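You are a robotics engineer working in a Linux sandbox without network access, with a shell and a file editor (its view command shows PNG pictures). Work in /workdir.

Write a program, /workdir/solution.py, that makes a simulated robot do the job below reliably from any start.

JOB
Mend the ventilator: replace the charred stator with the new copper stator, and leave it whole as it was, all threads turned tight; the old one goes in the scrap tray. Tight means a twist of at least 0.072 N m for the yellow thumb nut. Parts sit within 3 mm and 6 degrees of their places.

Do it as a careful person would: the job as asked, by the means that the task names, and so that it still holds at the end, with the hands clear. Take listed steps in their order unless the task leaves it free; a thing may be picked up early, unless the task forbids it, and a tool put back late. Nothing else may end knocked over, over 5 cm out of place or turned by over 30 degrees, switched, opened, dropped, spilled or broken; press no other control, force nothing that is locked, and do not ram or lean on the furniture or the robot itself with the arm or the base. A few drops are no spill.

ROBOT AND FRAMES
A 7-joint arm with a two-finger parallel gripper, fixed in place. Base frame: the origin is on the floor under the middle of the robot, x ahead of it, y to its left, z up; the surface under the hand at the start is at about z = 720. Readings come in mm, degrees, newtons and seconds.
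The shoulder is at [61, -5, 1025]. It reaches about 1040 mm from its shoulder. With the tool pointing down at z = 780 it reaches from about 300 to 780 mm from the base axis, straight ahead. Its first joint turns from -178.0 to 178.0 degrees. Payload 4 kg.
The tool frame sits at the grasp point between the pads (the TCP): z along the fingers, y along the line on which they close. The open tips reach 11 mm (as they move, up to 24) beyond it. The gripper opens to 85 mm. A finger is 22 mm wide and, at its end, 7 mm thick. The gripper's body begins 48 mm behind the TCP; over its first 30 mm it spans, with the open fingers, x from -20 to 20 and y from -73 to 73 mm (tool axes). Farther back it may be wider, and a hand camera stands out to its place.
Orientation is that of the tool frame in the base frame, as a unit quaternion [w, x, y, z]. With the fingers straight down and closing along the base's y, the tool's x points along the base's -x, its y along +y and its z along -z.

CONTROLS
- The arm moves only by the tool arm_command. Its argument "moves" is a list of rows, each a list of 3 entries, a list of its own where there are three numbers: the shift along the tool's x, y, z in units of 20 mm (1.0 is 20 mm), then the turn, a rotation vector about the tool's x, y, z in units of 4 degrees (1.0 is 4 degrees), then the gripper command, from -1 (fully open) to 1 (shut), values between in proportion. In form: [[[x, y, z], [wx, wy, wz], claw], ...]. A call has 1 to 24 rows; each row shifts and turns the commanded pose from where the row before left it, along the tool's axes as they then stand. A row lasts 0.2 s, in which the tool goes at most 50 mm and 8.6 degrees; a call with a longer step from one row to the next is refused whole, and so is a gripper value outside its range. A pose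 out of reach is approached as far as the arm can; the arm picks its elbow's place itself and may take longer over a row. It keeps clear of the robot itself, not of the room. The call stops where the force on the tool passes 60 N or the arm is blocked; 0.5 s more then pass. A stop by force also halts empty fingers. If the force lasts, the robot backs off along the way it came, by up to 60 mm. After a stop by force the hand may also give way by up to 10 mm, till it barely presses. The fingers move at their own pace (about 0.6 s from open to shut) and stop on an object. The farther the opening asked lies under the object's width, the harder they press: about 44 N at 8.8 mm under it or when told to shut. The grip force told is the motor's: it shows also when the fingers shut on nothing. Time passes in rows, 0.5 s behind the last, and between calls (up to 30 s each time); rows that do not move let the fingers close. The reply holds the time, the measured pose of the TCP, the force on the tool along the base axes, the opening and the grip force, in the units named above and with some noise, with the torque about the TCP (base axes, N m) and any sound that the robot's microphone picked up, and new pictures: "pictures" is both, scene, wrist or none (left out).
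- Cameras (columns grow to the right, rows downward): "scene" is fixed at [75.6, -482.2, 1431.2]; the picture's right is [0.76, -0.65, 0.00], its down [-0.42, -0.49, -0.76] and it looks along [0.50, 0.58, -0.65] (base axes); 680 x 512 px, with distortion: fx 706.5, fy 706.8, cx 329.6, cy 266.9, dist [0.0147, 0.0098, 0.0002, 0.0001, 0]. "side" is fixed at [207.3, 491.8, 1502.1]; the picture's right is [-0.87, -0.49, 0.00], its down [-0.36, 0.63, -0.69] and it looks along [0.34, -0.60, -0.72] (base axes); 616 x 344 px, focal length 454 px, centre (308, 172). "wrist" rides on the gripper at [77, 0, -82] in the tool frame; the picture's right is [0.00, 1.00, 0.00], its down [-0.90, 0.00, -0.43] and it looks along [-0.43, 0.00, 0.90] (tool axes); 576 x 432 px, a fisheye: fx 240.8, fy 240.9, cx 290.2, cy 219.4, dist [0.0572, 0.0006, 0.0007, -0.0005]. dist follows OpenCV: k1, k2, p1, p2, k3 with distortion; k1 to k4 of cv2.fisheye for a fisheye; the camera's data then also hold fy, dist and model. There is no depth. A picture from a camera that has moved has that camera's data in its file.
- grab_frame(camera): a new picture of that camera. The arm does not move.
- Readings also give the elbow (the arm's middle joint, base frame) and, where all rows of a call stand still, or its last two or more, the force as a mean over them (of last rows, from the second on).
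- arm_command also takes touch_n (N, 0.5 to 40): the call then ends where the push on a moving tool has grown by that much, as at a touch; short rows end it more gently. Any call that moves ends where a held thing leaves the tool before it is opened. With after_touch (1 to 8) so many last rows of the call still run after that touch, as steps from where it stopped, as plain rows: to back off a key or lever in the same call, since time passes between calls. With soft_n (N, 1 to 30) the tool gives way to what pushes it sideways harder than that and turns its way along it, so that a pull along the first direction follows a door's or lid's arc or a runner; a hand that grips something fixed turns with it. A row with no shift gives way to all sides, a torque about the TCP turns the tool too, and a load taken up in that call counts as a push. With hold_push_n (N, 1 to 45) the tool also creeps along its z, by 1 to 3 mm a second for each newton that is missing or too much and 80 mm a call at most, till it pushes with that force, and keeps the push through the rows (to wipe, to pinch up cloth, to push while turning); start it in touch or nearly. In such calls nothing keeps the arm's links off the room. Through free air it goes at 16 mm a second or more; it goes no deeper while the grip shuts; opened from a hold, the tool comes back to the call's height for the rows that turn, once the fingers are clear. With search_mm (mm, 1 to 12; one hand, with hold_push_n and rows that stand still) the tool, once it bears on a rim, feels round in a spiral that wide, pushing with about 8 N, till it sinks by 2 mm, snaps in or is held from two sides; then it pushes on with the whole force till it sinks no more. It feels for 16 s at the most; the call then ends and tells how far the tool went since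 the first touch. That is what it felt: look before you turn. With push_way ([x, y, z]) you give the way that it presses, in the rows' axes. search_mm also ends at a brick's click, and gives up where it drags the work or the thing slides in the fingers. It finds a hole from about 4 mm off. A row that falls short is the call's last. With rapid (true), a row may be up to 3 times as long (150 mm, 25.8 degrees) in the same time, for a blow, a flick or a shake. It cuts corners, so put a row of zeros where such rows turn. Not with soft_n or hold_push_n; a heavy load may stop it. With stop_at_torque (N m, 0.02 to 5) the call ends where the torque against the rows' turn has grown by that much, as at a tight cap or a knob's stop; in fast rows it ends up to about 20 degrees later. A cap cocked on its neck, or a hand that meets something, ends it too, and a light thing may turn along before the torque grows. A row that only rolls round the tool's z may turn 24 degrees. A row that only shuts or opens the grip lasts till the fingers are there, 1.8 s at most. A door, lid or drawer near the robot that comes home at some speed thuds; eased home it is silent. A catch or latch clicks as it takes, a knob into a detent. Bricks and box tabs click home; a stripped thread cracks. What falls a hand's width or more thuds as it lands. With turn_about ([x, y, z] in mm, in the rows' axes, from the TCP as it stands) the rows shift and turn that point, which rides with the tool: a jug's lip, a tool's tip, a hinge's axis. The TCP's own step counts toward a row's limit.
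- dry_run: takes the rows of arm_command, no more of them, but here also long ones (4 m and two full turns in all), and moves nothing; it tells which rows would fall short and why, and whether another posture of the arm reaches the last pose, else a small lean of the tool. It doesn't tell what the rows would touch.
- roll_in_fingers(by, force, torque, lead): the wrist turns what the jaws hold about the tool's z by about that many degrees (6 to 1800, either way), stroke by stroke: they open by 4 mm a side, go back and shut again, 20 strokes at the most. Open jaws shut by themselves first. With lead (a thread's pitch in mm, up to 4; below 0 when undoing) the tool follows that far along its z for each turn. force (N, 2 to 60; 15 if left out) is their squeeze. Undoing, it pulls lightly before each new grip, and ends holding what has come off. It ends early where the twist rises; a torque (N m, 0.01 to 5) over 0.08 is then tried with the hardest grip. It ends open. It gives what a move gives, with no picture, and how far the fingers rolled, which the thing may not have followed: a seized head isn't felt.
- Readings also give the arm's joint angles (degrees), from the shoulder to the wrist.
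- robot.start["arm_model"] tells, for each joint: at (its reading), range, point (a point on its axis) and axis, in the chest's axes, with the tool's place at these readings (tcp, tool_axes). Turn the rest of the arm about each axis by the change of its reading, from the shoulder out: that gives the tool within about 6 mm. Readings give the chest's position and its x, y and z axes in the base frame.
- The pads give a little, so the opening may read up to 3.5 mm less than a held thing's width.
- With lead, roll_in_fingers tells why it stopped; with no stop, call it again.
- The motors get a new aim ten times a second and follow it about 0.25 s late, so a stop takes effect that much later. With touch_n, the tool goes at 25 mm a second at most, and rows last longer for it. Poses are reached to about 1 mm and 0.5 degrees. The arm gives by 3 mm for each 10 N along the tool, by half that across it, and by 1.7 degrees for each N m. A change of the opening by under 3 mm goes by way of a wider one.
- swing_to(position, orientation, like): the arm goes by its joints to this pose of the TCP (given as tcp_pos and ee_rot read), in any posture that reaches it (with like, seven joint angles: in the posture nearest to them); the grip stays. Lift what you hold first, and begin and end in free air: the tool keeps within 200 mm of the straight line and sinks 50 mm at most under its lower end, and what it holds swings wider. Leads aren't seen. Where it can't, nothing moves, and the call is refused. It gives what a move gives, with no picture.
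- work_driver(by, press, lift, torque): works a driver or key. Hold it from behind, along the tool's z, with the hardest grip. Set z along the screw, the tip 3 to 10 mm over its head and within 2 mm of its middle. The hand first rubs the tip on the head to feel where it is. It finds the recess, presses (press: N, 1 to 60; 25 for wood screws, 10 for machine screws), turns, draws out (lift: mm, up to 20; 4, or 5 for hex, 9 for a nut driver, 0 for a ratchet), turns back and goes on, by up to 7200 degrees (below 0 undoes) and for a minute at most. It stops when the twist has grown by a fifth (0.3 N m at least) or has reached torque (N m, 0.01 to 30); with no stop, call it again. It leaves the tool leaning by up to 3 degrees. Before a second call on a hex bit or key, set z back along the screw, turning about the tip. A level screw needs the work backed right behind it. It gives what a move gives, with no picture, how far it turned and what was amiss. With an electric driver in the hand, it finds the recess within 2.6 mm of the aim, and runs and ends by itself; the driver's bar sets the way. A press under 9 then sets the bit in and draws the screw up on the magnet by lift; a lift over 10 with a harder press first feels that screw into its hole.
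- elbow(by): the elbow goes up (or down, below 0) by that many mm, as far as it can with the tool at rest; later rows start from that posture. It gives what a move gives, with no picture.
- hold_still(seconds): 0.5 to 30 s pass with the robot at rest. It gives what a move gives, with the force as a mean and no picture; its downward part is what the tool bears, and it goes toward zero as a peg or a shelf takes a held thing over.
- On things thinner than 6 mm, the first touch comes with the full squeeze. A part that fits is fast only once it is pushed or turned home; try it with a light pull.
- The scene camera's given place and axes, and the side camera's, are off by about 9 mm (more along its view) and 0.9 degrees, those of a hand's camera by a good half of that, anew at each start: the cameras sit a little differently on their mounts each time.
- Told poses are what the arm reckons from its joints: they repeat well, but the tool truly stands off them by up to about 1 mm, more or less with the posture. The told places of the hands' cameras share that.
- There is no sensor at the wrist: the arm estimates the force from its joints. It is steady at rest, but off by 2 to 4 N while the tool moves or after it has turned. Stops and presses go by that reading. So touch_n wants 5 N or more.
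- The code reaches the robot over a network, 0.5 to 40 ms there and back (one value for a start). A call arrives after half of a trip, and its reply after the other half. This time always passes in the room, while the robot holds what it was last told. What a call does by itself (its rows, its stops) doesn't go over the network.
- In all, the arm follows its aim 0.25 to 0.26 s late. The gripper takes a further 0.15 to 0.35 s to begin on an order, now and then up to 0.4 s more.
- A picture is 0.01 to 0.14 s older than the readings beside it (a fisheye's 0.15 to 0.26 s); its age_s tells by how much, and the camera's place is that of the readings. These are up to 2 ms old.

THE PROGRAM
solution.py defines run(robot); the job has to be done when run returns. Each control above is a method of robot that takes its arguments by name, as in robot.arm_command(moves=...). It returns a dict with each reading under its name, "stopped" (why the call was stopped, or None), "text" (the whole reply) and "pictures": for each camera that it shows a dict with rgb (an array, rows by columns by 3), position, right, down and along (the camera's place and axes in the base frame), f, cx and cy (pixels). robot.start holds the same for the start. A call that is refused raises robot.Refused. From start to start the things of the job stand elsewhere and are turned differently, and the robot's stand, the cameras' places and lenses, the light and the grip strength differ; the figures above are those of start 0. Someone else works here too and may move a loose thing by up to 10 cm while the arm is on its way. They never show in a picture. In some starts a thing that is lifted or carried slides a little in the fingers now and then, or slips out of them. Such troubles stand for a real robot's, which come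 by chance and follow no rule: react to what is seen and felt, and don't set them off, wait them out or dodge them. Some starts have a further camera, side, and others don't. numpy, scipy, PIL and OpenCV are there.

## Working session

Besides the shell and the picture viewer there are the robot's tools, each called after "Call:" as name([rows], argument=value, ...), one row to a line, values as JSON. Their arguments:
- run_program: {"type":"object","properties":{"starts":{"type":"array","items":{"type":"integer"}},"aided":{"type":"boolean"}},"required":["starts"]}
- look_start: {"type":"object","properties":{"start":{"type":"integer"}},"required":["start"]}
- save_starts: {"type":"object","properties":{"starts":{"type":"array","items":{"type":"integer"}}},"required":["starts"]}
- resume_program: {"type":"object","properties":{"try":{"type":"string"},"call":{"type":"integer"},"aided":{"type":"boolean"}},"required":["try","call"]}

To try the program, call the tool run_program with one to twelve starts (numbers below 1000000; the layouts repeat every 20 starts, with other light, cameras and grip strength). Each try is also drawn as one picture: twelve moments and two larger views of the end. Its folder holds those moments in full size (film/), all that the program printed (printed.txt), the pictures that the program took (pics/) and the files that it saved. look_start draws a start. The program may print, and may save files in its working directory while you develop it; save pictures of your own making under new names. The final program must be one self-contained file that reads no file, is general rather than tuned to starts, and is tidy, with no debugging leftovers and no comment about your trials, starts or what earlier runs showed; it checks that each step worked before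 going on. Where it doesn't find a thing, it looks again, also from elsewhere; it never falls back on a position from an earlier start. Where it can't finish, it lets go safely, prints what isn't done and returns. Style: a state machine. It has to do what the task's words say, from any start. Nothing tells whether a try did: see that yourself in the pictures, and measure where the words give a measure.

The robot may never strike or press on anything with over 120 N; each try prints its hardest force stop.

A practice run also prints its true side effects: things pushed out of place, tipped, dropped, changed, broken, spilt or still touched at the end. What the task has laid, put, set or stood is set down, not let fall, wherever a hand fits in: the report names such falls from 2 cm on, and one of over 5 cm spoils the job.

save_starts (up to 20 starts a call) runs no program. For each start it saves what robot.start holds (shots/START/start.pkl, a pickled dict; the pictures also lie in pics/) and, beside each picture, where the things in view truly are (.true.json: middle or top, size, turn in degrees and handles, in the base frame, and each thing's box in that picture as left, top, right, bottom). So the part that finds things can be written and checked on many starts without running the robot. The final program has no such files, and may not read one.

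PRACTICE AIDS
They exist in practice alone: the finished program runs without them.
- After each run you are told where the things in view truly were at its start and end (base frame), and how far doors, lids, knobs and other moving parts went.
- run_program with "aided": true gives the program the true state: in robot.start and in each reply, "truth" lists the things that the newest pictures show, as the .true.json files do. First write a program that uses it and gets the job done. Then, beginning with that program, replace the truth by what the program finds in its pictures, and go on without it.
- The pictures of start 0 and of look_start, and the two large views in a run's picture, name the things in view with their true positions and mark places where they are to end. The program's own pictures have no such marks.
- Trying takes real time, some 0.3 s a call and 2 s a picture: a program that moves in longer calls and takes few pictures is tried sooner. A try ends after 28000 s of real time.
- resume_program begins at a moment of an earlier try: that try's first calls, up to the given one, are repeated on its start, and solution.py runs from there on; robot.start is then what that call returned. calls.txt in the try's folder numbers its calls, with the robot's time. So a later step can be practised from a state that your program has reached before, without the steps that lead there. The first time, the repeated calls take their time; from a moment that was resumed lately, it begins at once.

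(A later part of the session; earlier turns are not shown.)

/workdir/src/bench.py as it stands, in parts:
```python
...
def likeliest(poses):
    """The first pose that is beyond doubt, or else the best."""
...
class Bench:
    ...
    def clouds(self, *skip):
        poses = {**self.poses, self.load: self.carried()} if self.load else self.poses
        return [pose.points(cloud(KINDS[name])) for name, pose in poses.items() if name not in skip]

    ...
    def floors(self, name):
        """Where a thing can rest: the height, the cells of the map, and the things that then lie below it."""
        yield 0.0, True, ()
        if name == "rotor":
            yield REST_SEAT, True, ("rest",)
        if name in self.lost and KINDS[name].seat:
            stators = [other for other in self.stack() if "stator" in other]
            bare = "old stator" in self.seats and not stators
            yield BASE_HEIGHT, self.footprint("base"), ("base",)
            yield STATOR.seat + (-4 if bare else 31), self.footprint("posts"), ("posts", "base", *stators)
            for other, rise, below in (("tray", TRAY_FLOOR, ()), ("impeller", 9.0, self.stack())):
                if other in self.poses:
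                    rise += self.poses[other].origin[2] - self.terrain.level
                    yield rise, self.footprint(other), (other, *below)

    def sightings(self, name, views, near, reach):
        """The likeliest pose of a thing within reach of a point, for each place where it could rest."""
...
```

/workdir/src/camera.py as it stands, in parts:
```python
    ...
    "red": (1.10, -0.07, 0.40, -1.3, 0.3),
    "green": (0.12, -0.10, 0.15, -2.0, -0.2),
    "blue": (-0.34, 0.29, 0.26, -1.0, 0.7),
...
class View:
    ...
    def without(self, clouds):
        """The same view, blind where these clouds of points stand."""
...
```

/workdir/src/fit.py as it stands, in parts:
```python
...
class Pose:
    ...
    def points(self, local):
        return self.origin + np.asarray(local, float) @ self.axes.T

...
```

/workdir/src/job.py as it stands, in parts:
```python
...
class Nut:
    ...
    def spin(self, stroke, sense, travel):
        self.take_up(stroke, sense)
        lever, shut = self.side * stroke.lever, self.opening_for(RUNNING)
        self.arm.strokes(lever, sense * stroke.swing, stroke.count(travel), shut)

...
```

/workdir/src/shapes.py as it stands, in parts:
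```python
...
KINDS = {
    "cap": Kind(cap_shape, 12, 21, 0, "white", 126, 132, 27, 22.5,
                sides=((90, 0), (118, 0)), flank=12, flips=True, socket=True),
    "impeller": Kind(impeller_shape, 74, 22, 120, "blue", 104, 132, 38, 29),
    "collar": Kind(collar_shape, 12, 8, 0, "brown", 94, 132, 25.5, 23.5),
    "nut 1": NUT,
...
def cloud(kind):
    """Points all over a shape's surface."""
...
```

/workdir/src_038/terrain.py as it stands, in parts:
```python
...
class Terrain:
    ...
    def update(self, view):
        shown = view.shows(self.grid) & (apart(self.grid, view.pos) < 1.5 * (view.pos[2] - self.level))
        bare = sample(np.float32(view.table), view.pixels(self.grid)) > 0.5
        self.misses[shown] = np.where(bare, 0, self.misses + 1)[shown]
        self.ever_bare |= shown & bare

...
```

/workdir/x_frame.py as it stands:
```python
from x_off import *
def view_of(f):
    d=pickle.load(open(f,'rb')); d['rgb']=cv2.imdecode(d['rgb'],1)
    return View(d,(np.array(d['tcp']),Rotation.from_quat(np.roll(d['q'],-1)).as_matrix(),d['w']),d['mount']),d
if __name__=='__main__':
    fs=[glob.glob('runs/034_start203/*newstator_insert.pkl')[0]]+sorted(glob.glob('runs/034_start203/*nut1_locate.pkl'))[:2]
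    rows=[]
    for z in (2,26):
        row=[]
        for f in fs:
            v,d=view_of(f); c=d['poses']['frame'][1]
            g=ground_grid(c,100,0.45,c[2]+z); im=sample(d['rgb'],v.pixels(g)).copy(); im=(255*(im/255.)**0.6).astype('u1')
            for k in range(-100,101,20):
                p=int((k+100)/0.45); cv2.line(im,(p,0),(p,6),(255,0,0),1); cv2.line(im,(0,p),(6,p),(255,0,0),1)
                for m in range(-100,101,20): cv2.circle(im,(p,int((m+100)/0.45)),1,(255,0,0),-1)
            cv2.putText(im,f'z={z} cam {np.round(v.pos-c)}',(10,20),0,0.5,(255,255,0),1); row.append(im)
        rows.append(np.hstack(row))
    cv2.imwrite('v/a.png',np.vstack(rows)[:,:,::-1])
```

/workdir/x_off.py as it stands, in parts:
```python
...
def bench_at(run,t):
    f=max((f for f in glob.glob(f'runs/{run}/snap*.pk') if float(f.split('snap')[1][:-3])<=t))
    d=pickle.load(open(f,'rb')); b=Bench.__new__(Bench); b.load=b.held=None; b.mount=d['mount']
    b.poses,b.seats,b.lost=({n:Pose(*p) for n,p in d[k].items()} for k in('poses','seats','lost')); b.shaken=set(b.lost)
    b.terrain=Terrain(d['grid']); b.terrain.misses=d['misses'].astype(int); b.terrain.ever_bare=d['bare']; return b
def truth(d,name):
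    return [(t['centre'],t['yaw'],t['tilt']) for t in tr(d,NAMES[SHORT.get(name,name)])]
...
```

```bash
cd /workdir && sed -i 's/"green": (0.12, -0.10, 0.15, -2.0, -0.2)/"green": (0.08, -0.10, 0.10, -1.5, 0.0)/' src/camera.py && cat > x_search.py <<'E'
from x_frame import *
import multiprocessing as mp, sys
def upgrade(b):
    c=b.poses.pop('frame').origin
    b.poses.update({'base':Pose(spin(90),c),'posts':Pose(np.eye(3),c),'lug 1':Pose(spin(90),c+71*Y),'lug 2':Pose(spin(90),c-71*Y)})
def pics_after(run,t,n):
    l=[(int(x.split()[0][2:]),int(x.split()[2])) for x in open(f'runs/{run}/detail.txt') if ' PIC ' in x]
    return [glob.glob(f'runs/{run}/{k:03d}_*')[0] for tt,k in l if tt>t][:n]
def one(a):
    cv2.setNumThreads(1)
    run,t,name=a; run=f'040_start{run}'; b=bench_at(run,t+5); upgrade(b)
    vd=[view_of(f) for f in pics_after(run,t,3)]; vs=[v for v,d in vd]
    for v in vs: b.terrain.update(v.without(b.clouds()))
    true=[(np.round(np.array(c)-b.centre),tl) for v,d in vd for c,y,tl in truth(d,name)][-1:]
    out=f'{run[-3:]} {t} {name} true {true}'.replace('array',''); rej=[]; t0=time.process_time()
    for _ in range(2):
        p=likeliest(b.sightings(name,[v.without(rej) for v in vs],b.lost[name].origin,170))
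        out+=f' | {p.score:.2f} {np.round(p.points(KINDS[name].height/2*Z)-b.centre)} t{p.tilt:.0f}'
        if p.score<0.26: break
        rej.append(p.points(cloud(KINDS[name])))
    return ' '.join((out+f' {time.process_time()-t0:.0f}s').split())
if __name__=='__main__':
    C=[(400,73,'cap'),(401,681,'cap'),(401,579,'cap'),(401,1785,'cap'),(403,331,'impeller'),(403,506,'cap'),(406,214,'collar'),(406,708,'impeller'),(409,65,'cap'),(409,924,'impeller'),(409,1444,'impeller'),(411,158,'impeller'),(411,491,'cap'),(403,270,'collar')]
    print('\n'.join(mp.Pool(2).map(one,C,1)))
E
OMP_NUM_THREADS=1 python3 x_search.py
```

```text
400 73 cap true [(([ 52., 320., 13.]), 118)] | 0.23 [-193. 190. 11.] t118 33s
401 681 cap true [(([ -0., -0., 137.]), 0)] | 0.73 [ 0. 0. 136.] t0 | 0.46 [ 5. 73. 32.] t62 31s
401 579 cap true [(([-12., -99., 10.]), 0)] | 0.73 [-12. -99. 10.] t0 | 0.15 [ 38. -47. 29.] t90 55s
401 1785 cap true [(([ -0., -0., 138.]), 0)] | 0.64 [ 0. 0. 138.] t0 | 0.40 [ -0. -0. 123.] t180 35s
403 331 impeller true [(([ -21., -103., 18.]), 18)] | 0.32 [-20. -94. 11.] t0 | 0.03 [ 0. 0. 133.] t0 10s
403 506 cap true [(([ -4., 1., 139.]), 22)] | 0.31 [ 0. 0. 149.] t0 | 0.34 [ -6. -1. 127.] t62 51s
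406 214 collar true [(([-0., 0., 99.]), 0)] | 0.68 [ 0. 0. 99.] t0 | 0.06 [ 91. -184. 8.] t0 3s
406 708 impeller true [(([ -5., 103., 20.]), 16)] | 0.31 [ 5. 105. 11.] t0 | 0.00 [ 0. 0. 106.] t0 17s
409 65 cap true [(([ -0., -43., 122.]), 13)] | 0.60 [ 0. -43. 124.] t0 | 0.52 [ -2. -42. 127.] t62 93s
409 924 impeller true [(([ -34., -122., 17.]), 15)] | 0.44 [ -30. -109. 11.] t0 | 0.02 [-12. -73. 29.] t0 5s
409 1444 impeller true [(([ -14., -102., 18.]), 18)] | 0.47 [-11. -89. 11.] t0 | 0.04 [-26. -11. 29.] t0 6s
411 158 impeller true [(([31., 88., 23.]), 17)] | 0.39 [26. 95. 11.] t0 | 0.00 [-500. -500. -693.] t0 3s
411 491 cap true [(([ 8., -327., 11.]), 90)] | 0.40 [ -1. -68. 11.] t118 | 0.41 [ -1. -68. 11.] t118 41s
403 270 collar true [(([ 70., -82., 4.]), 0)] | 0.67 [ 69. -82. 4.] t0 | 0.07 [ 7. -13. 73.] t0 3s
```

```bash
cd /workdir && ls && wc -l src/*.py && cat src/head.py src/arm.py
```

```text
__pycache__
build.sh
dat.py
dev.py
e1.py
e10.py
e11.py
e12.py
e13.py
e14.py
e15.py
e16.py
e17.py
e2.py
e3.py
e4.py
e5.py
e6.py
e7.py
e8.py
e9.py
ed.py
hdr.py
index.pkl
lg.sh
lib0.py
m0.npy
mkdrop.sh
mkdrop2.sh
mounts.pkl
nutlib.py
ov.py
pics
runs
shots
show.py
solution.py
src
src_026
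src_031
src_034
src_038
start0
t_bias.py
t_cal.py
t_col.py
t_drop.py
t_drop2.py
t_false.py
t_hand.py
t_idx.py
t_imp.py
t_map.py
t_nuts.py
t_ov.py
t_q.py
t_see.py
t_tight.py
t_tune.py
t_yaw.py
t_zoom.py
tl.sh
v
vis0.py
x1.py
x2.py
x3.py
x4.py
x5.py
x6.py
x_base.py
x_crop.py
x_frame.py
x_hdr.py
x_off.py
x_ov.py
x_search.py
x_sheet.py
   242 src/arm.py
   405 src/bench.py
   182 src/camera.py
   215 src/collect.py
   282 src/fit.py
    19 src/head.py
   534 src/job.py
   161 src/shapes.py
    82 src/terrain.py
  2122 total
"""Mends the ventilator: takes it apart, swaps the charred stator for the copper one and builds it up again.

Everything is located with the hand camera, by fitting each part's shape to the pictures. A state machine
takes the parts through STEPS one by one and looks at the outcome of each. Units are mm, degrees and newtons.
"""
import collections
import contextlib
import copy
import enum
import functools
import heapq
import itertools
from dataclasses import dataclass, replace

import cv2
import numpy as np
from scipy.optimize import least_squares, minimize
from scipy.spatial.transform import Rotation

# ---------------------------------------------------------------- the arm

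X, Y, Z = np.eye(3)
STILL = [0.0, 0.0, 0.0]


class Setback(Exception):
    """A step did not work out; the state machine decides what comes next."""


def turned(axis, degrees):
    return Rotation.from_rotvec(axis * degrees, degrees=True).as_matrix()


def spin(degrees):
    return turned(Z, degrees)


def attitude(yaw, pitch=0.0):
    """Tool axes: fingers down, pitched about the closing line so that the camera rises, then turned by yaw."""
    return spin(yaw) @ turned(Y, 180 + pitch)


def wrap(angle, period=360.0):
    return (angle + period / 2) % period - period / 2


def heading(vector):
    return np.degrees(np.arctan2(vector[1], vector[0]))


def apart(one, other):
    """The distance between two points as seen from above."""
    return np.linalg.norm(np.asarray(one)[..., :2] - other[:2], axis=-1)


def tip_reach(width):
    """How far the finger tips stand beyond the TCP at an opening."""
    return np.sqrt(57.5 ** 2 - (width / 2 - 5.5) ** 2) - 33.0


def claw_for(width):
    return float(np.clip(1 - width / 42.5, -1, 1))


@dataclass
class Hand:
    """A pose and opening of the hand. The yaw is not wrapped, so that the wrist never winds up."""
    pos: np.ndarray
    yaw: float
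    pitch: float = 0.0
    width: float = 0.0

    @property
    def axes(self):
        return attitude(self.yaw, self.pitch)

    def at_height(self, z):
        return replace(self, pos=np.r_[self.pos[:2], z])

    def raised(self, rise):
        return replace(self, pos=self.pos + rise * Z)

    def towards(self, other, share):
        return Hand(*(a + share * (b - a) for a, b in zip(vars(self).values(), vars(other).values())))


class Arm:
    """Turns absolute poses into the robot's relative rows."""

    def __init__(self, robot):
        self.robot, self.reply = robot, robot.start
        model = robot.start["arm_model"]
        shoulder, elbow, wrist = np.array(model["point"])[[1, 3, 5]]
        self.shoulder = robot.start["chest position"] + shoulder * [1, 0, 1]
        self.span = np.linalg.norm(elbow - shoulder) + np.linalg.norm(wrist - elbow) - 6
        self.hand_length = np.linalg.norm(model["tcp"] - wrist)
        self.aim = Hand(self.pos, 180.0, width=self.width)
        self.gripped = 0.0  # the width of what it carries
        self.strength = 40.0  # its hardest squeeze
        self.strained = False  # whether steep or far poses may have left it in a poor posture
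        self.resync()

    @property
    def pos(self):
        return np.array(self.reply["tcp_pos"], float)

    @property
    def axes(self):
        return Rotation.from_quat(np.roll(self.reply["ee_rot"], -1)).as_matrix()

    @property
    def width(self):
        return self.reply["grip_width"]

    @property
    def squeeze(self):
        return self.reply["grasp_force"]

    @property
    def carries(self):
        return 0 < self.gripped < 2 * self.width

    def ceiling(self, hand):
        """The greatest height to which a pose can be raised."""
        wrist = hand.pos - self.hand_length * hand.axes[:, 2]
        room = np.sqrt(max(self.span ** 2 - apart(wrist, self.shoulder) ** 2, 0))
        return hand.pos[2] + self.shoulder[2] + room - wrist[2]

    def bearing(self, place):
        return heading(place - self.shoulder)

    def resync(self):
        """After a stop the commanded pose is the measured one."""
        self.aim_axes = self.axes
        yaw = self.aim.yaw + wrap(heading(self.aim_axes[:, 1]) - 90 - self.aim.yaw)
        along = spin(-yaw) @ self.aim_axes[:, 2]
        self.aim = Hand(self.pos, yaw, np.degrees(np.arctan2(-along[0], -along[2])), self.aim.width)

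    def call(self, control, **arguments):
        try:
            return control(**arguments)
        except self.robot.Refused as refusal:
            self.resync()
            raise Setback(f"the arm refused: {refusal}") from refusal

    def send(self, rows, **options):
        """Runs rows; returns True if a touch or the push controller ended them."""
        for first in range(0, len(rows), 24):
            self.reply = self.call(self.robot.arm_command, moves=rows[first:first + 24], **options)
            why = self.reply["stopped"] or ("out of reach" if "out of reach" in self.reply["text"] else "")
            self.strained |= self.aim.pitch > 30 or "out of reach" in why
            ended = bool(why) or "hold_push_n" in options
            if ended:
                self.resync()
            if "left the tool" in why or (self.gripped and not self.carries):
                self.gripped = 0.0
                raise Setback("it slipped out of the fingers")
            if why and not {"touch_n", "hold_push_n"} & set(options):
                raise Setback("the arm was stopped: " + why[:80])
            if ended:
                return True
        return False

    def still_rows(self, count):
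        return [[STILL, STILL, claw_for(self.aim.width)]] * count

    def rows_along(self, path, step, turn_step=7.5):
        """The rows that lead through some poses in straight lines, with the fingers as they are."""
        axes, rows = self.aim_axes, []
        for start, goal in zip((self.aim, *path), path):
            turn = np.hypot(goal.yaw - start.yaw, goal.pitch - start.pitch)
            count = int(max(1, np.ceil(np.linalg.norm(goal.pos - start.pos) / step), np.ceil(turn / turn_step)))
            for row in range(count):
                ahead = start.towards(goal, (row + 1) / count).axes
                shift = axes.T @ (goal.pos - start.pos) / count
                roll = Rotation.from_matrix(axes.T @ ahead).as_rotvec(degrees=True)
                rows.append([(shift / 20).tolist(), (roll / 4).tolist(), claw_for(self.aim.width)])
                axes = ahead
        return rows

    def can_follow(self, path):
        rows = self.rows_along(path[::-(len(path) // 16 + 1)][::-1], step=1000, turn_step=180)
        return "fall short" not in self.call(self.robot.dry_run, moves=rows)["text"]

    def move(self, *path, step=40.0, rest=0, **options):
        rows = self.rows_along(path, step)
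        self.aim, self.aim_axes = replace(path[-1], width=self.aim.width), path[-1].axes
        return self.send(rows + self.still_rows(rest), **options)

    def home_in(self, goal):
        """Goes to a pose nearby and takes out what the arm misses it by."""
        self.move(goal, step=15, rest=1)
        if np.linalg.norm(self.pos - goal.pos) > 0.5:
            self.move(replace(goal, pos=2 * goal.pos - self.pos), rest=1)

    def to_height(self, z, **options):
        return self.move(self.aim.at_height(z), **options)

    def touch_down(self, z, force=6.0):
        """Sinks towards z; returns True if something was met. The force reading wanders, so a touch must repeat."""
        met_at = np.inf
        while self.to_height(z, step=3, touch_n=force):
            if met_at - self.pos[2] < 1.0:
                return True
            met_at = self.pos[2]
        return False

    def draw_up(self, z):
        """Rises to z. A load that sticks gets a steady pull; returns False if it stays stuck."""
        for _ in range(3):
            if not self.to_height(z, step=5, touch_n=12):
                return True
            stuck_at = self.pos[2]
            for lead in (6, 8, 10, 11, 12, 12, 12, 13, 13, 13):
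                self.to_height(stuck_at + lead, rest=4)
                if self.pos[2] > stuck_at + lead - 3:
                    break
            else:
                return False
        return False

    def grip(self, width):
        self.aim = replace(self.aim, width=width)
        self.send(self.still_rows(2))

    def feel_around(self):
        """Bears down lightly and spirals until the held part sinks in."""
        self.send(self.still_rows(2), hold_push_n=8, search_mm=4, push_way=(self.aim_axes.T @ -Z).tolist())

    def picture(self):
        self.send(self.still_rows(1), pictures="wrist")
        return self.reply["pictures"]["wrist"]

    def swing(self, pos):
        """Takes up the working posture, elbow up, at a place in free air."""
        self.reply = self.call(self.robot.swing_to, position=pos.tolist(), orientation=[0, 0.7071, -0.7071, 0],
                               like=[float(self.bearing(pos)), 20, 0, 85, 0, 75, -90])
        self.aim, self.strained = replace(self.aim, yaw=90.0), False
        self.resync()

    @staticmethod
    def turn_rows(angle, width):
        count = int(np.ceil(abs(angle) / 23.9))
        return [[STILL, [0.0, 0.0, -angle / count / 4], claw_for(width)]] * count

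    def turn_about(self, lever, angle):
        """Turns about the upright axis that lies lever mm along the tool's x."""
        pivot = self.aim.pos + lever * self.aim_axes[:, 0]
        self.aim_axes = spin(angle) @ self.aim_axes
        self.aim = replace(self.aim, pos=pivot - lever * self.aim_axes[:, 0], yaw=self.aim.yaw + angle)
        self.send(self.turn_rows(angle, self.aim.width), turn_about=[lever, 0, 0], rapid=True)

    def strokes(self, lever, angle, count, shut):
        """Grips, turns about that axis, lets go and turns back, count times."""
        stroke = ([[STILL, STILL, claw_for(shut)]] + self.turn_rows(angle, shut)
                  + self.still_rows(1) + self.turn_rows(-angle, self.aim.width))
        per_call = 24 // len(stroke)
        for done in range(0, count, per_call):
            self.send(stroke * min(per_call, count - done), turn_about=[lever, 0, 0], rapid=True)
```

```bash
cd /workdir && cat src/bench.py
```

```text
# ---------------------------------------------------------------- looking and moving over the table

TABLE_HEIGHT = 720.0  # roughly; it is measured by touch
SEEN = 0.22  # the score that confirms a thing where it is expected
HINTED, SPOTTED, CLEAR, CERTAIN = 0.12, 0.2, 0.26, 0.36  # stricter scores, for a thing that is searched for
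FREE_AIR = np.array([430.0, 0.0, TABLE_HEIGHT + 330])
HOVER = 45.0  # above a grasp, for the last look
CRUISE = 125.0  # above the table, for the lowest point of hand and load on longer ways
FAN_ROOM = 93.0  # round the ventilator's axis, where nothing is set down
HANDY_YAW = 135.0  # against the arm's bearing
LOOKOUTS = [(0, -130, 90), (0, 290, 90), (-20, 0, 180), (40, -300, 240), (110, 200, 150), (110, -150, 180)]


def likeliest(poses):
    """The first pose that is beyond doubt, or else the best."""
    found = []
    for pose in poses:
        if pose.score > CERTAIN:
            return pose
        found.append(pose)
    return max(found, key=lambda pose: pose.score)


class Bench:
    """What is known to stand on the table, and how the hand looks at it and moves over it."""

    def __init__(self, robot):
        self.arm, self.mount, self.terrain = Arm(robot), np.zeros(6), None
        self.poses = {}  # where each thing that is not in the hand was last seen
        self.lost = {}  # the last known pose of each thing that is no longer there
        self.shaken = set()  # the parts that may lie any way up, until they have been inspected
        self.vain_searches = collections.Counter()
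        self.seats = {}  # where each part belongs on the ventilator
        self.tried = []  # the grasps since the last one that worked
        self.load = self.held = None  # the part in the hand, and its pose in tool axes

    # What is known

    @property
    def centre(self):
        return self.poses["base"].origin

    def carried(self):
        return Pose(self.arm.axes @ self.held.axes, self.arm.pos + self.arm.axes @ self.held.origin)

    def in_tool_axes(self, pose):
        return Pose(self.arm.axes.T @ pose.axes, self.arm.axes.T @ (pose.origin - self.arm.pos))

    def take(self, name):
        self.terrain.vacate(self.poses[name].points(cloud(KINDS[name])))
        self.load, self.held = name, self.in_tool_axes(self.poses.pop(name))
        self.arm.gripped, self.tried = self.arm.width, []

    def put(self, pose):
        self.poses[self.load] = pose
        self.load, self.arm.gripped = None, 0.0

    def lose(self, name):
        self.lost.setdefault(name, self.poses.pop(name))
        self.shaken.add(name)

    def clouds(self, *skip):
        poses = {**self.poses, self.load: self.carried()} if self.load else self.poses
        return [pose.points(cloud(KINDS[name])) for name, pose in poses.items() if name not in skip]

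    def heights(self, *skip):
        return np.maximum(self.terrain.strangers(self.clouds(self.load)),
                          self.terrain.relief(self.clouds(self.load, *skip)))

    def on_spindle(self, name, pose):
        """Whether a part is upright on its shaft or studs, at whatever height."""
        return name in self.seats and not pose.toppled and apart(pose.origin, self.seats[name].origin) < 3

    def whereabouts(self, name):
        pose = self.poses[name]
        if self.on_spindle(name, pose):
            seat, period = self.seats[name], 90 if "stator" in name else KINDS[name].period
            askew = period and abs(wrap(pose.yaw - seat.yaw, period)) > 6
            return "astray" if askew or abs(pose.origin[2] - seat.origin[2]) > 3.5 else "ventilator"
        if pose.toppled:
            return "astray"
        return next((home for home, near in (("rest", 5), ("tray", 25))
                     if home in self.poses and apart(pose.origin, self.poses[home].origin) < near), "table")

    # Moving

    def body(self, width):
        """Points all over the hand and its load, in tool axes."""
        if self.load:
            return np.concatenate([hand_cloud(round(self.arm.gripped)), self.held.points(cloud(KINDS[self.load]))])
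        return hand_cloud(round(width))

    def cleared(self, hand):
        """The pose, raised until it is clear of everything and lowered into reach."""
        floor = self.terrain.floor(widen(self.heights(), 2), hand, self.body(hand.width))
        return hand.at_height(min(max(hand.pos[2], floor + 6), self.arm.ceiling(hand)))

    def route(self, goal):
        """The way up, across and down to a pose; round tall things if the straight way leads over them."""
        arm, start, heights, body = self.arm, self.arm.aim, widen(self.heights(), 3), self.body(goal.width)
        detours, routes = [[]], []
        if apart(start.pos, goal.pos) > 60:
            early, late = (replace(hand, pos=hand.pos - 120 * spin(arm.bearing(hand.pos))[:, 0])
                           for hand in (start, goal))
            detours += [[early], [late], [early, late]]
        for detour in detours:
            path = [start]
            for corner in (*detour, goal):
                count = int(max(apart(corner.pos, path[-1].pos) / 35, abs(corner.yaw - path[-1].yaw) / 7,
                                abs(corner.pitch - path[-1].pitch) / 7)) + 1
                path += [path[-1].towards(corner, (index + 1) / count) for index in range(count)]
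            floors = np.array([self.terrain.floor(heights, hand, body) + 6 for hand in path])
            ceilings = np.array([arm.ceiling(hand) for hand in path])
            cruise = self.terrain.level + CRUISE - (body @ goal.axes.T)[:, 2].min() if len(detours) > 1 else 0
            levels = np.minimum(np.maximum([hand.pos[2] for hand in path], max(floors.max(), cruise)), ceilings)
            routes.append((35 * len(path) + 4 * floors.max() + 100 * (floors - levels).clip(0).max(),
                           [hand.at_height(z) for hand, z in zip(path, levels)]))
        return [*min(routes, key=lambda route: route[0])[1], goal]

    def travel(self, goal):
        arm = self.arm
        if arm.strained and not self.load:
            with contextlib.suppress(Setback):
                arm.to_height(min(FREE_AIR[2], arm.ceiling(arm.aim)))
            arm.swing(FREE_AIR)
        if np.linalg.norm(arm.pos - arm.aim.pos) > 2.5:
            arm.resync()
        path = self.route(goal)
        if not self.load and goal.width != arm.aim.width:
            arm.move(path[0])
            arm.aim = replace(arm.aim, width=goal.width)
        arm.move(*path)

    def hand_at(self, point, offset, yaw, pitch=0.0, width=0.0):
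        """The hand that has a point at an offset (tool axes) from its TCP."""
        middle = self.arm.bearing(point) + 180
        return Hand(point - attitude(yaw, pitch) @ offset, middle + wrap(yaw - middle), pitch, min(width, 85.0))

    def awkwardness(self, hand, maps):
        """Grows as the wrist leaves its handy yaw; steeply as the hand lacks room or has failed there before."""
        turn = hand.yaw - self.arm.bearing(hand.pos)
        lacks = [self.terrain.floor(heights, hand, hand_cloud(round(hand.width))) - hand.pos[2] for heights in maps]
        strain = abs(abs(turn - 180) - 90) if hand.pitch > 30 else abs(turn - HANDY_YAW)
        failures = sum(apart(hand.pos, other.pos) < 12 and abs(wrap(hand.yaw - other.yaw, 180)) < 25
                       and abs(hand.pitch - other.pitch) < 10 for other in self.tried)
        return (strain + np.clip(lacks, 0, 30) @ [60, 6] + 700 * failures
                + 1000 * (not 25 < turn < 310) + 5000 * (self.arm.ceiling(hand) < hand.pos[2]))

    def room_maps(self, *skip):
        heights = self.heights(*skip)
        return widen(heights, 1), widen(heights, 4)

    def in_reach(self, hand):
        return abs(hand.pitch) < 10 or self.arm.can_follow(self.route(hand))

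    def first_in_reach(self, hands):
        refused = []
        for hand in hands:
            if not any(apart(hand.pos, other.pos) < 50 and abs(hand.yaw - other.yaw) < 20 for other in refused):
                if self.in_reach(hand):
                    return hand
                refused.append(hand)
        raise Setback("there is no room for it within reach")

    def handiest(self, hands, *skip):
        maps = self.room_maps(*skip)
        return self.first_in_reach(sorted(hands, key=lambda hand: self.awkwardness(hand, maps)))

    def stack(self):
        return [name for name, pose in self.poses.items() if name in FRAME or self.on_spindle(name, pose)]

    def free_places(self, radius, hands_at):
        """The hands that hands_at offers for bare places on the table, the best first."""
        terrain, maps = self.terrain, self.room_maps()
        gap, inland = (cv2.distanceTransform(np.uint8(area), cv2.DIST_L2, 5) * terrain.CELL
                       for area in (maps[0] == 0, terrain.top()))
        gap = np.minimum(gap, apart(terrain.grid, self.centre) - FAN_ROOM)
        reach = apart(terrain.grid, self.arm.shoulder)
        cramped = sum(lack.clip(0) for lack in (radius + 20 - gap, radius + 35 - inland, 310 - reach, reach - 640))
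        costs = (apart(terrain.grid, self.centre) + 2 * (130 - inland).clip(0) + 3 * (radius + 45 - gap).clip(0)
                 + 30 * cramped)
        free = (gap > radius - 2) & (inland > radius / 2 + 15) & (reach > 260) & (reach < 700)
        free[1::2] = free[:, 1::2] = False
        offers, serial = [], itertools.count()
        for cost, place in [*sorted(zip(costs[free], terrain.grid[free]), key=lambda pair: pair[0]), (np.inf, None)]:
            while offers and offers[0][0] <= cost:
                yield heapq.heappop(offers)[-1]
            for hand in hands_at(place) if cost < np.inf else ():
                heapq.heappush(offers, (cost + self.awkwardness(hand, maps), next(serial), hand))

    # Looking

    def look(self):
        view = View(self.arm.picture(), (self.arm.pos, self.arm.axes, self.arm.width), self.mount)
        if self.terrain:
            self.terrain.update(view.without(self.clouds()))
        return view

    def overlook(self, place, turn, height, lead=50):
        """A pose from which the camera sees a place past the fingers and their load; the less lead, the more aslant."""
        hand = self.hand_at(place, lead * X, self.arm.bearing(place) + turn, width=85)
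        return self.cleared(hand.at_height(self.terrain.level + height))

    def lookout(self, x, y, yaw):
        hand = Hand(self.centre + [x, y, 250], yaw, width=85.0)
        return hand.at_height(min(hand.pos[2], self.arm.ceiling(hand)))

    def unhidden(self, name, views, guess):
        """The views, blind where something stands higher than a thing."""
        top = guess.points(cloud(KINDS[name]))[:, 2].max()
        above = [other[other[:, 2] > top + 1] for other in self.clouds(name, *FRAME)]
        return [view.without(other for other in above if len(other)) for view in views]

    def recognise(self, name, views, guess):
        """The pose near a guess that fits the views best."""
        kind, views = KINDS[name], self.unhidden(name, views, guess)
        if self.on_spindle(name, guess):
            seat, reach = self.seats[name], (kind.entry - kind.seat) // 2 + 6
            poses = [Pose(axes @ seat.axes, seat.origin + (reach - 6) * Z) for axes in ways_to_lie(kind, False)]
            pose = best_fit(views, kind, poses, [Z], reach)
            return pose if pose.origin[2] > seat.origin[2] - 8 else replace(pose, score=0.0)
        poses = [guess] if guess.tilt > 5 else [resting(kind, axes, footing(kind, guess))
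                                                for axes in ways_to_lie(kind, False)]
        return best_fit(views, kind, poses, [X, Y], 8)

    def look_from(self, hand):
        self.travel(hand)
        return self.look()

    def inspect(self, name):
        """Finds out from views all round it which way up a part lies, and whether it leans on something."""
        kind, place = KINDS[name], footing(KINDS[name], self.poses[name])
        views = [self.look_from(self.overlook(place, turn, place[2] - self.terrain.level + 85, -30))
                 for turn in (285, 205, 125, 45)]
        self.poses[name] = any_way_up(self.unhidden(name, views, self.poses[name]), kind, place)
        return self.poses[name].score > SPOTTED

    def footprint(self, name):
        return widen(self.terrain.relief([self.poses[name].points(cloud(KINDS[name]))]), 3) > 0

    def floors(self, name):
        """Where a thing can rest: the height, the cells of the map, and the things that then lie below it."""
        yield 0.0, True, ()
        if name == "rotor":
            yield REST_SEAT, True, ("rest",)
        if name in self.lost and KINDS[name].seat:
            stators = [other for other in self.stack() if "stator" in other]
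            bare = "old stator" in self.seats and not stators
            yield BASE_HEIGHT, self.footprint("base"), ("base",)
            yield STATOR.seat + (-4 if bare else 31), self.footprint("posts"), ("posts", "base", *stators)
            for other, rise, below in (("tray", TRAY_FLOOR, ()), ("impeller", 9.0, self.stack())):
                if other in self.poses:
                    rise += self.poses[other].origin[2] - self.terrain.level
                    yield rise, self.footprint(other), (other, *below)

    def sightings(self, name, views, near, reach):
        """The likeliest pose of a thing within reach of a point, for each place where it could rest."""
        kind, terrain = KINDS[name], self.terrain
        if name in self.seats and name in self.lost and apart(self.lost[name].origin, self.centre) < 120:
            yield self.recognise(name, views, self.seats[name])
        area = terrain.top() & (widen(terrain.strangers(self.clouds(self.load)) > 45, 4) == 0)
        views = [terrain.confined(view, area) for view in views]
        area &= apart(terrain.grid, near) < reach
        for rise, cells, below in self.floors(name):
            ground, others = terrain.grid + rise * Z, self.clouds(*below)
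            ground[~(area & cells), 2] = np.nan
            ways = ways_to_lie(kind, name in self.shaken and "rest" not in below)
            yield spot([view.without(others) for view in views], kind, ground, ways)

    def search(self, name):
        """Gives the poses that a thing may have: round the place where it was, then all over the table."""
        stages = [([self.lookout(*lookout) for lookout in lookouts], self.centre, np.inf, least)
                  for lookouts, least in ((LOOKOUTS[:3], SPOTTED), (LOOKOUTS[3:], HINTED))]
        if name in self.lost:
            place = self.lost[name].origin
            stages.insert(0, ([self.overlook(place, turn, 200) for turn in (240, 160, 80)], place, 170, CLEAR))
        views, rejected = [], []
        for hands, near, reach, least in stages if self.vain_searches[name] < 3 else ():
            views += [self.look_from(self.cleared(hand)) for hand in hands]
            for _ in range(2):
                pose = likeliest(self.sightings(name, [view.without(rejected) for view in views], near, reach))
                if pose.score < least:
                    break
                yield pose
                rejected.append(pose.points(cloud(KINDS[name])))
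        self.vain_searches[name] += 1
        raise Setback(f"the {name} is nowhere to be seen")

    def confirm(self, name, viewpoint):
        """Takes a thing's pose from a close look, at the viewpoint that suits where it turns out to be."""
        if name in self.shaken and KINDS[name].seat and not self.on_spindle(name, self.poses[name]):
            if not self.inspect(name):
                return False
        self.shaken.discard(name)
        for looks in range(4):
            hand, aim, guess = viewpoint(), self.arm.aim, self.poses[name]
            if np.linalg.norm(hand.pos - aim.pos) > 8 or abs(hand.yaw - aim.yaw) + abs(hand.pitch - aim.pitch) > 10:
                self.travel(hand)
            elif looks:
                break
            pose = self.recognise(name, [self.look()], guess)
            if pose.score < SEEN:
                return False
            self.poses[name] = pose
            if looks and apart(pose.origin, guess.origin) < 3:
                break
        self.lost.pop(name, None)
        return True

    def find(self, name, viewpoint):
        """Looks at a thing where it should be; if it is not there, wherever it may be."""
        for pose in itertools.chain([self.poses[name]] if name in self.poses else [], self.search(name)):
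            self.poses[name] = pose
            if self.confirm(name, viewpoint):
                return
            self.lose(name)

    # Getting to know the table

    def set_up(self, impeller, level):
        """Starts the map afresh from the impeller's pose."""
        centre = np.r_[impeller.origin[:2], level]
        self.terrain = Terrain(centre)
        self.seats = {name: Pose(impeller.axes, centre + KINDS[name].seat * Z)
                      for name in ("cap", "impeller", "collar", "rotor")}
        self.poses = {"base": Pose(np.eye(3), centre), "posts": Pose(np.eye(3), centre), **self.seats}

    def sight_impeller(self):
        kind = KINDS["impeller"]
        self.arm.swing(FREE_AIR)

        def sighting(place):
            self.arm.move(Hand(place, 90.0))
            ground = ground_grid(place + 100 * X, 400, 5, TABLE_HEIGHT + kind.seat)
            return spot([self.look()], kind, ground, ways_to_lie(kind, False))

        pose = likeliest(sighting(FREE_AIR + shift) for shift in (0, [50, 200, 0], [50, -200, 0]))
        if pose.score < SPOTTED:
            raise Setback("the ventilator is nowhere to be seen")
        return pose

    def sight_base(self, views):
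        """Notes how the ventilator's base and its two lugs are turned."""
        kind, base = KINDS["base"], self.poses["base"]
        views = self.unhidden("base", views, base)
        guesses = scan(views, kind, [Pose(spin(yaw), self.centre) for yaw in range(0, 180, 6)], [X, Y], 2)
        base.axes = refine(views, kind, guesses[0], [X, Y], [Z]).axes
        for name, side in (("lug 1", 1), ("lug 2", -1)):
            self.poses[name] = Pose(base.axes, base.points(side * LUG_RADIUS * X))

    def survey(self):
        """Measures the table, calibrates the hand camera, and finds the ventilator and all that the job needs."""
        arm, self.mount, self.terrain = self.arm, np.zeros(6), None
        impeller = self.sight_impeller()
        self.set_up(impeller, TABLE_HEIGHT)
        views = []
        for lookout in LOOKOUTS[:3]:
            arm.move(self.lookout(*lookout))
            views.append(self.look())

        hand = self.first_in_reach(self.free_places(45, lambda place: [self.hand_at(place, 70 * Z, 180)]))
        self.travel(hand)
        if not arm.touch_down(TABLE_HEIGHT + tip_reach(0) - 25, 5):
            raise Setback("the table is not where it should be")
        level = arm.pos[2] - tip_reach(0)
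        arm.to_height(level + 70)
        views += [self.look_from(self.cleared(replace(hand, yaw=yaw, width=85.0))) for yaw in (255, 180, 105)]

        self.mount = calibrate(views, self.centre, level)
        for view in views:
            view.remount(self.mount)
        impeller = Pose(impeller.axes, impeller.origin + (level - TABLE_HEIGHT) * Z)
        impeller = best_fit(views[2::-1], KINDS["impeller"], [impeller], [X, Y], 20)
        if impeller.score < SEEN:
            raise Setback("the impeller does not show clearly")
        self.set_up(impeller, level)
        self.sight_base(views[:3])
        for view in views:
            self.terrain.update(view.without(self.clouds()))
        for name in ("tray", "rest", "new stator"):
            pose = likeliest(self.sightings(name, views, self.centre, np.inf))
            self.poses[name] = pose if pose.score > SPOTTED else next(self.search(name))

    def gauge(self):
        """Takes the ventilator's axis and the line of its studs from the bridge and the two nuts."""
        bridge, nut, bearing = KINDS["bridge"], KINDS["nut 1"], self.arm.bearing(self.centre)
        views = [self.look_from(self.cleared(self.hand_at(self.centre, 165 * Z, bearing + yaw, width=60)))
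                 for yaw in (200, 90, HANDY_YAW)]
        poses = [Pose(axes, self.centre + bridge.seat * Z) for axes in ways_to_lie(bridge, False)]
        arm_way = best_fit(views, bridge, poses, [X, Y], 2).axes[:, 0]
        nuts = [best_fit(views, nut, [Pose(np.eye(3), self.centre + nut.seat * Z + side * STUD_RADIUS * arm_way)],
                         [X, Y], 4) for side in (1, -1)]
        line, middle = nuts[0].origin - nuts[1].origin, (nuts[0].origin + nuts[1].origin) / 2
        if (min(pose.score for pose in nuts) < SEEN or apart(middle, self.centre) > 3
                or abs(np.linalg.norm(line) - 2 * STUD_RADIUS) > 2):
            raise Setback("the nuts do not show clearly")
        self.centre[:2] = middle[:2]
        for seat in self.seats.values():
            seat.origin[:2] = middle[:2]
        for name, side in (("nut 1", 1), ("nut 2", -1), ("bridge", 0), ("old stator", 0), ("new stator", 0)):
            axes = spin(heading(line))
            self.seats[name] = Pose(axes, self.centre + axes @ [side * STUD_RADIUS, 0, KINDS[name].seat])
            self.poses.setdefault(name, self.seats[name])
```

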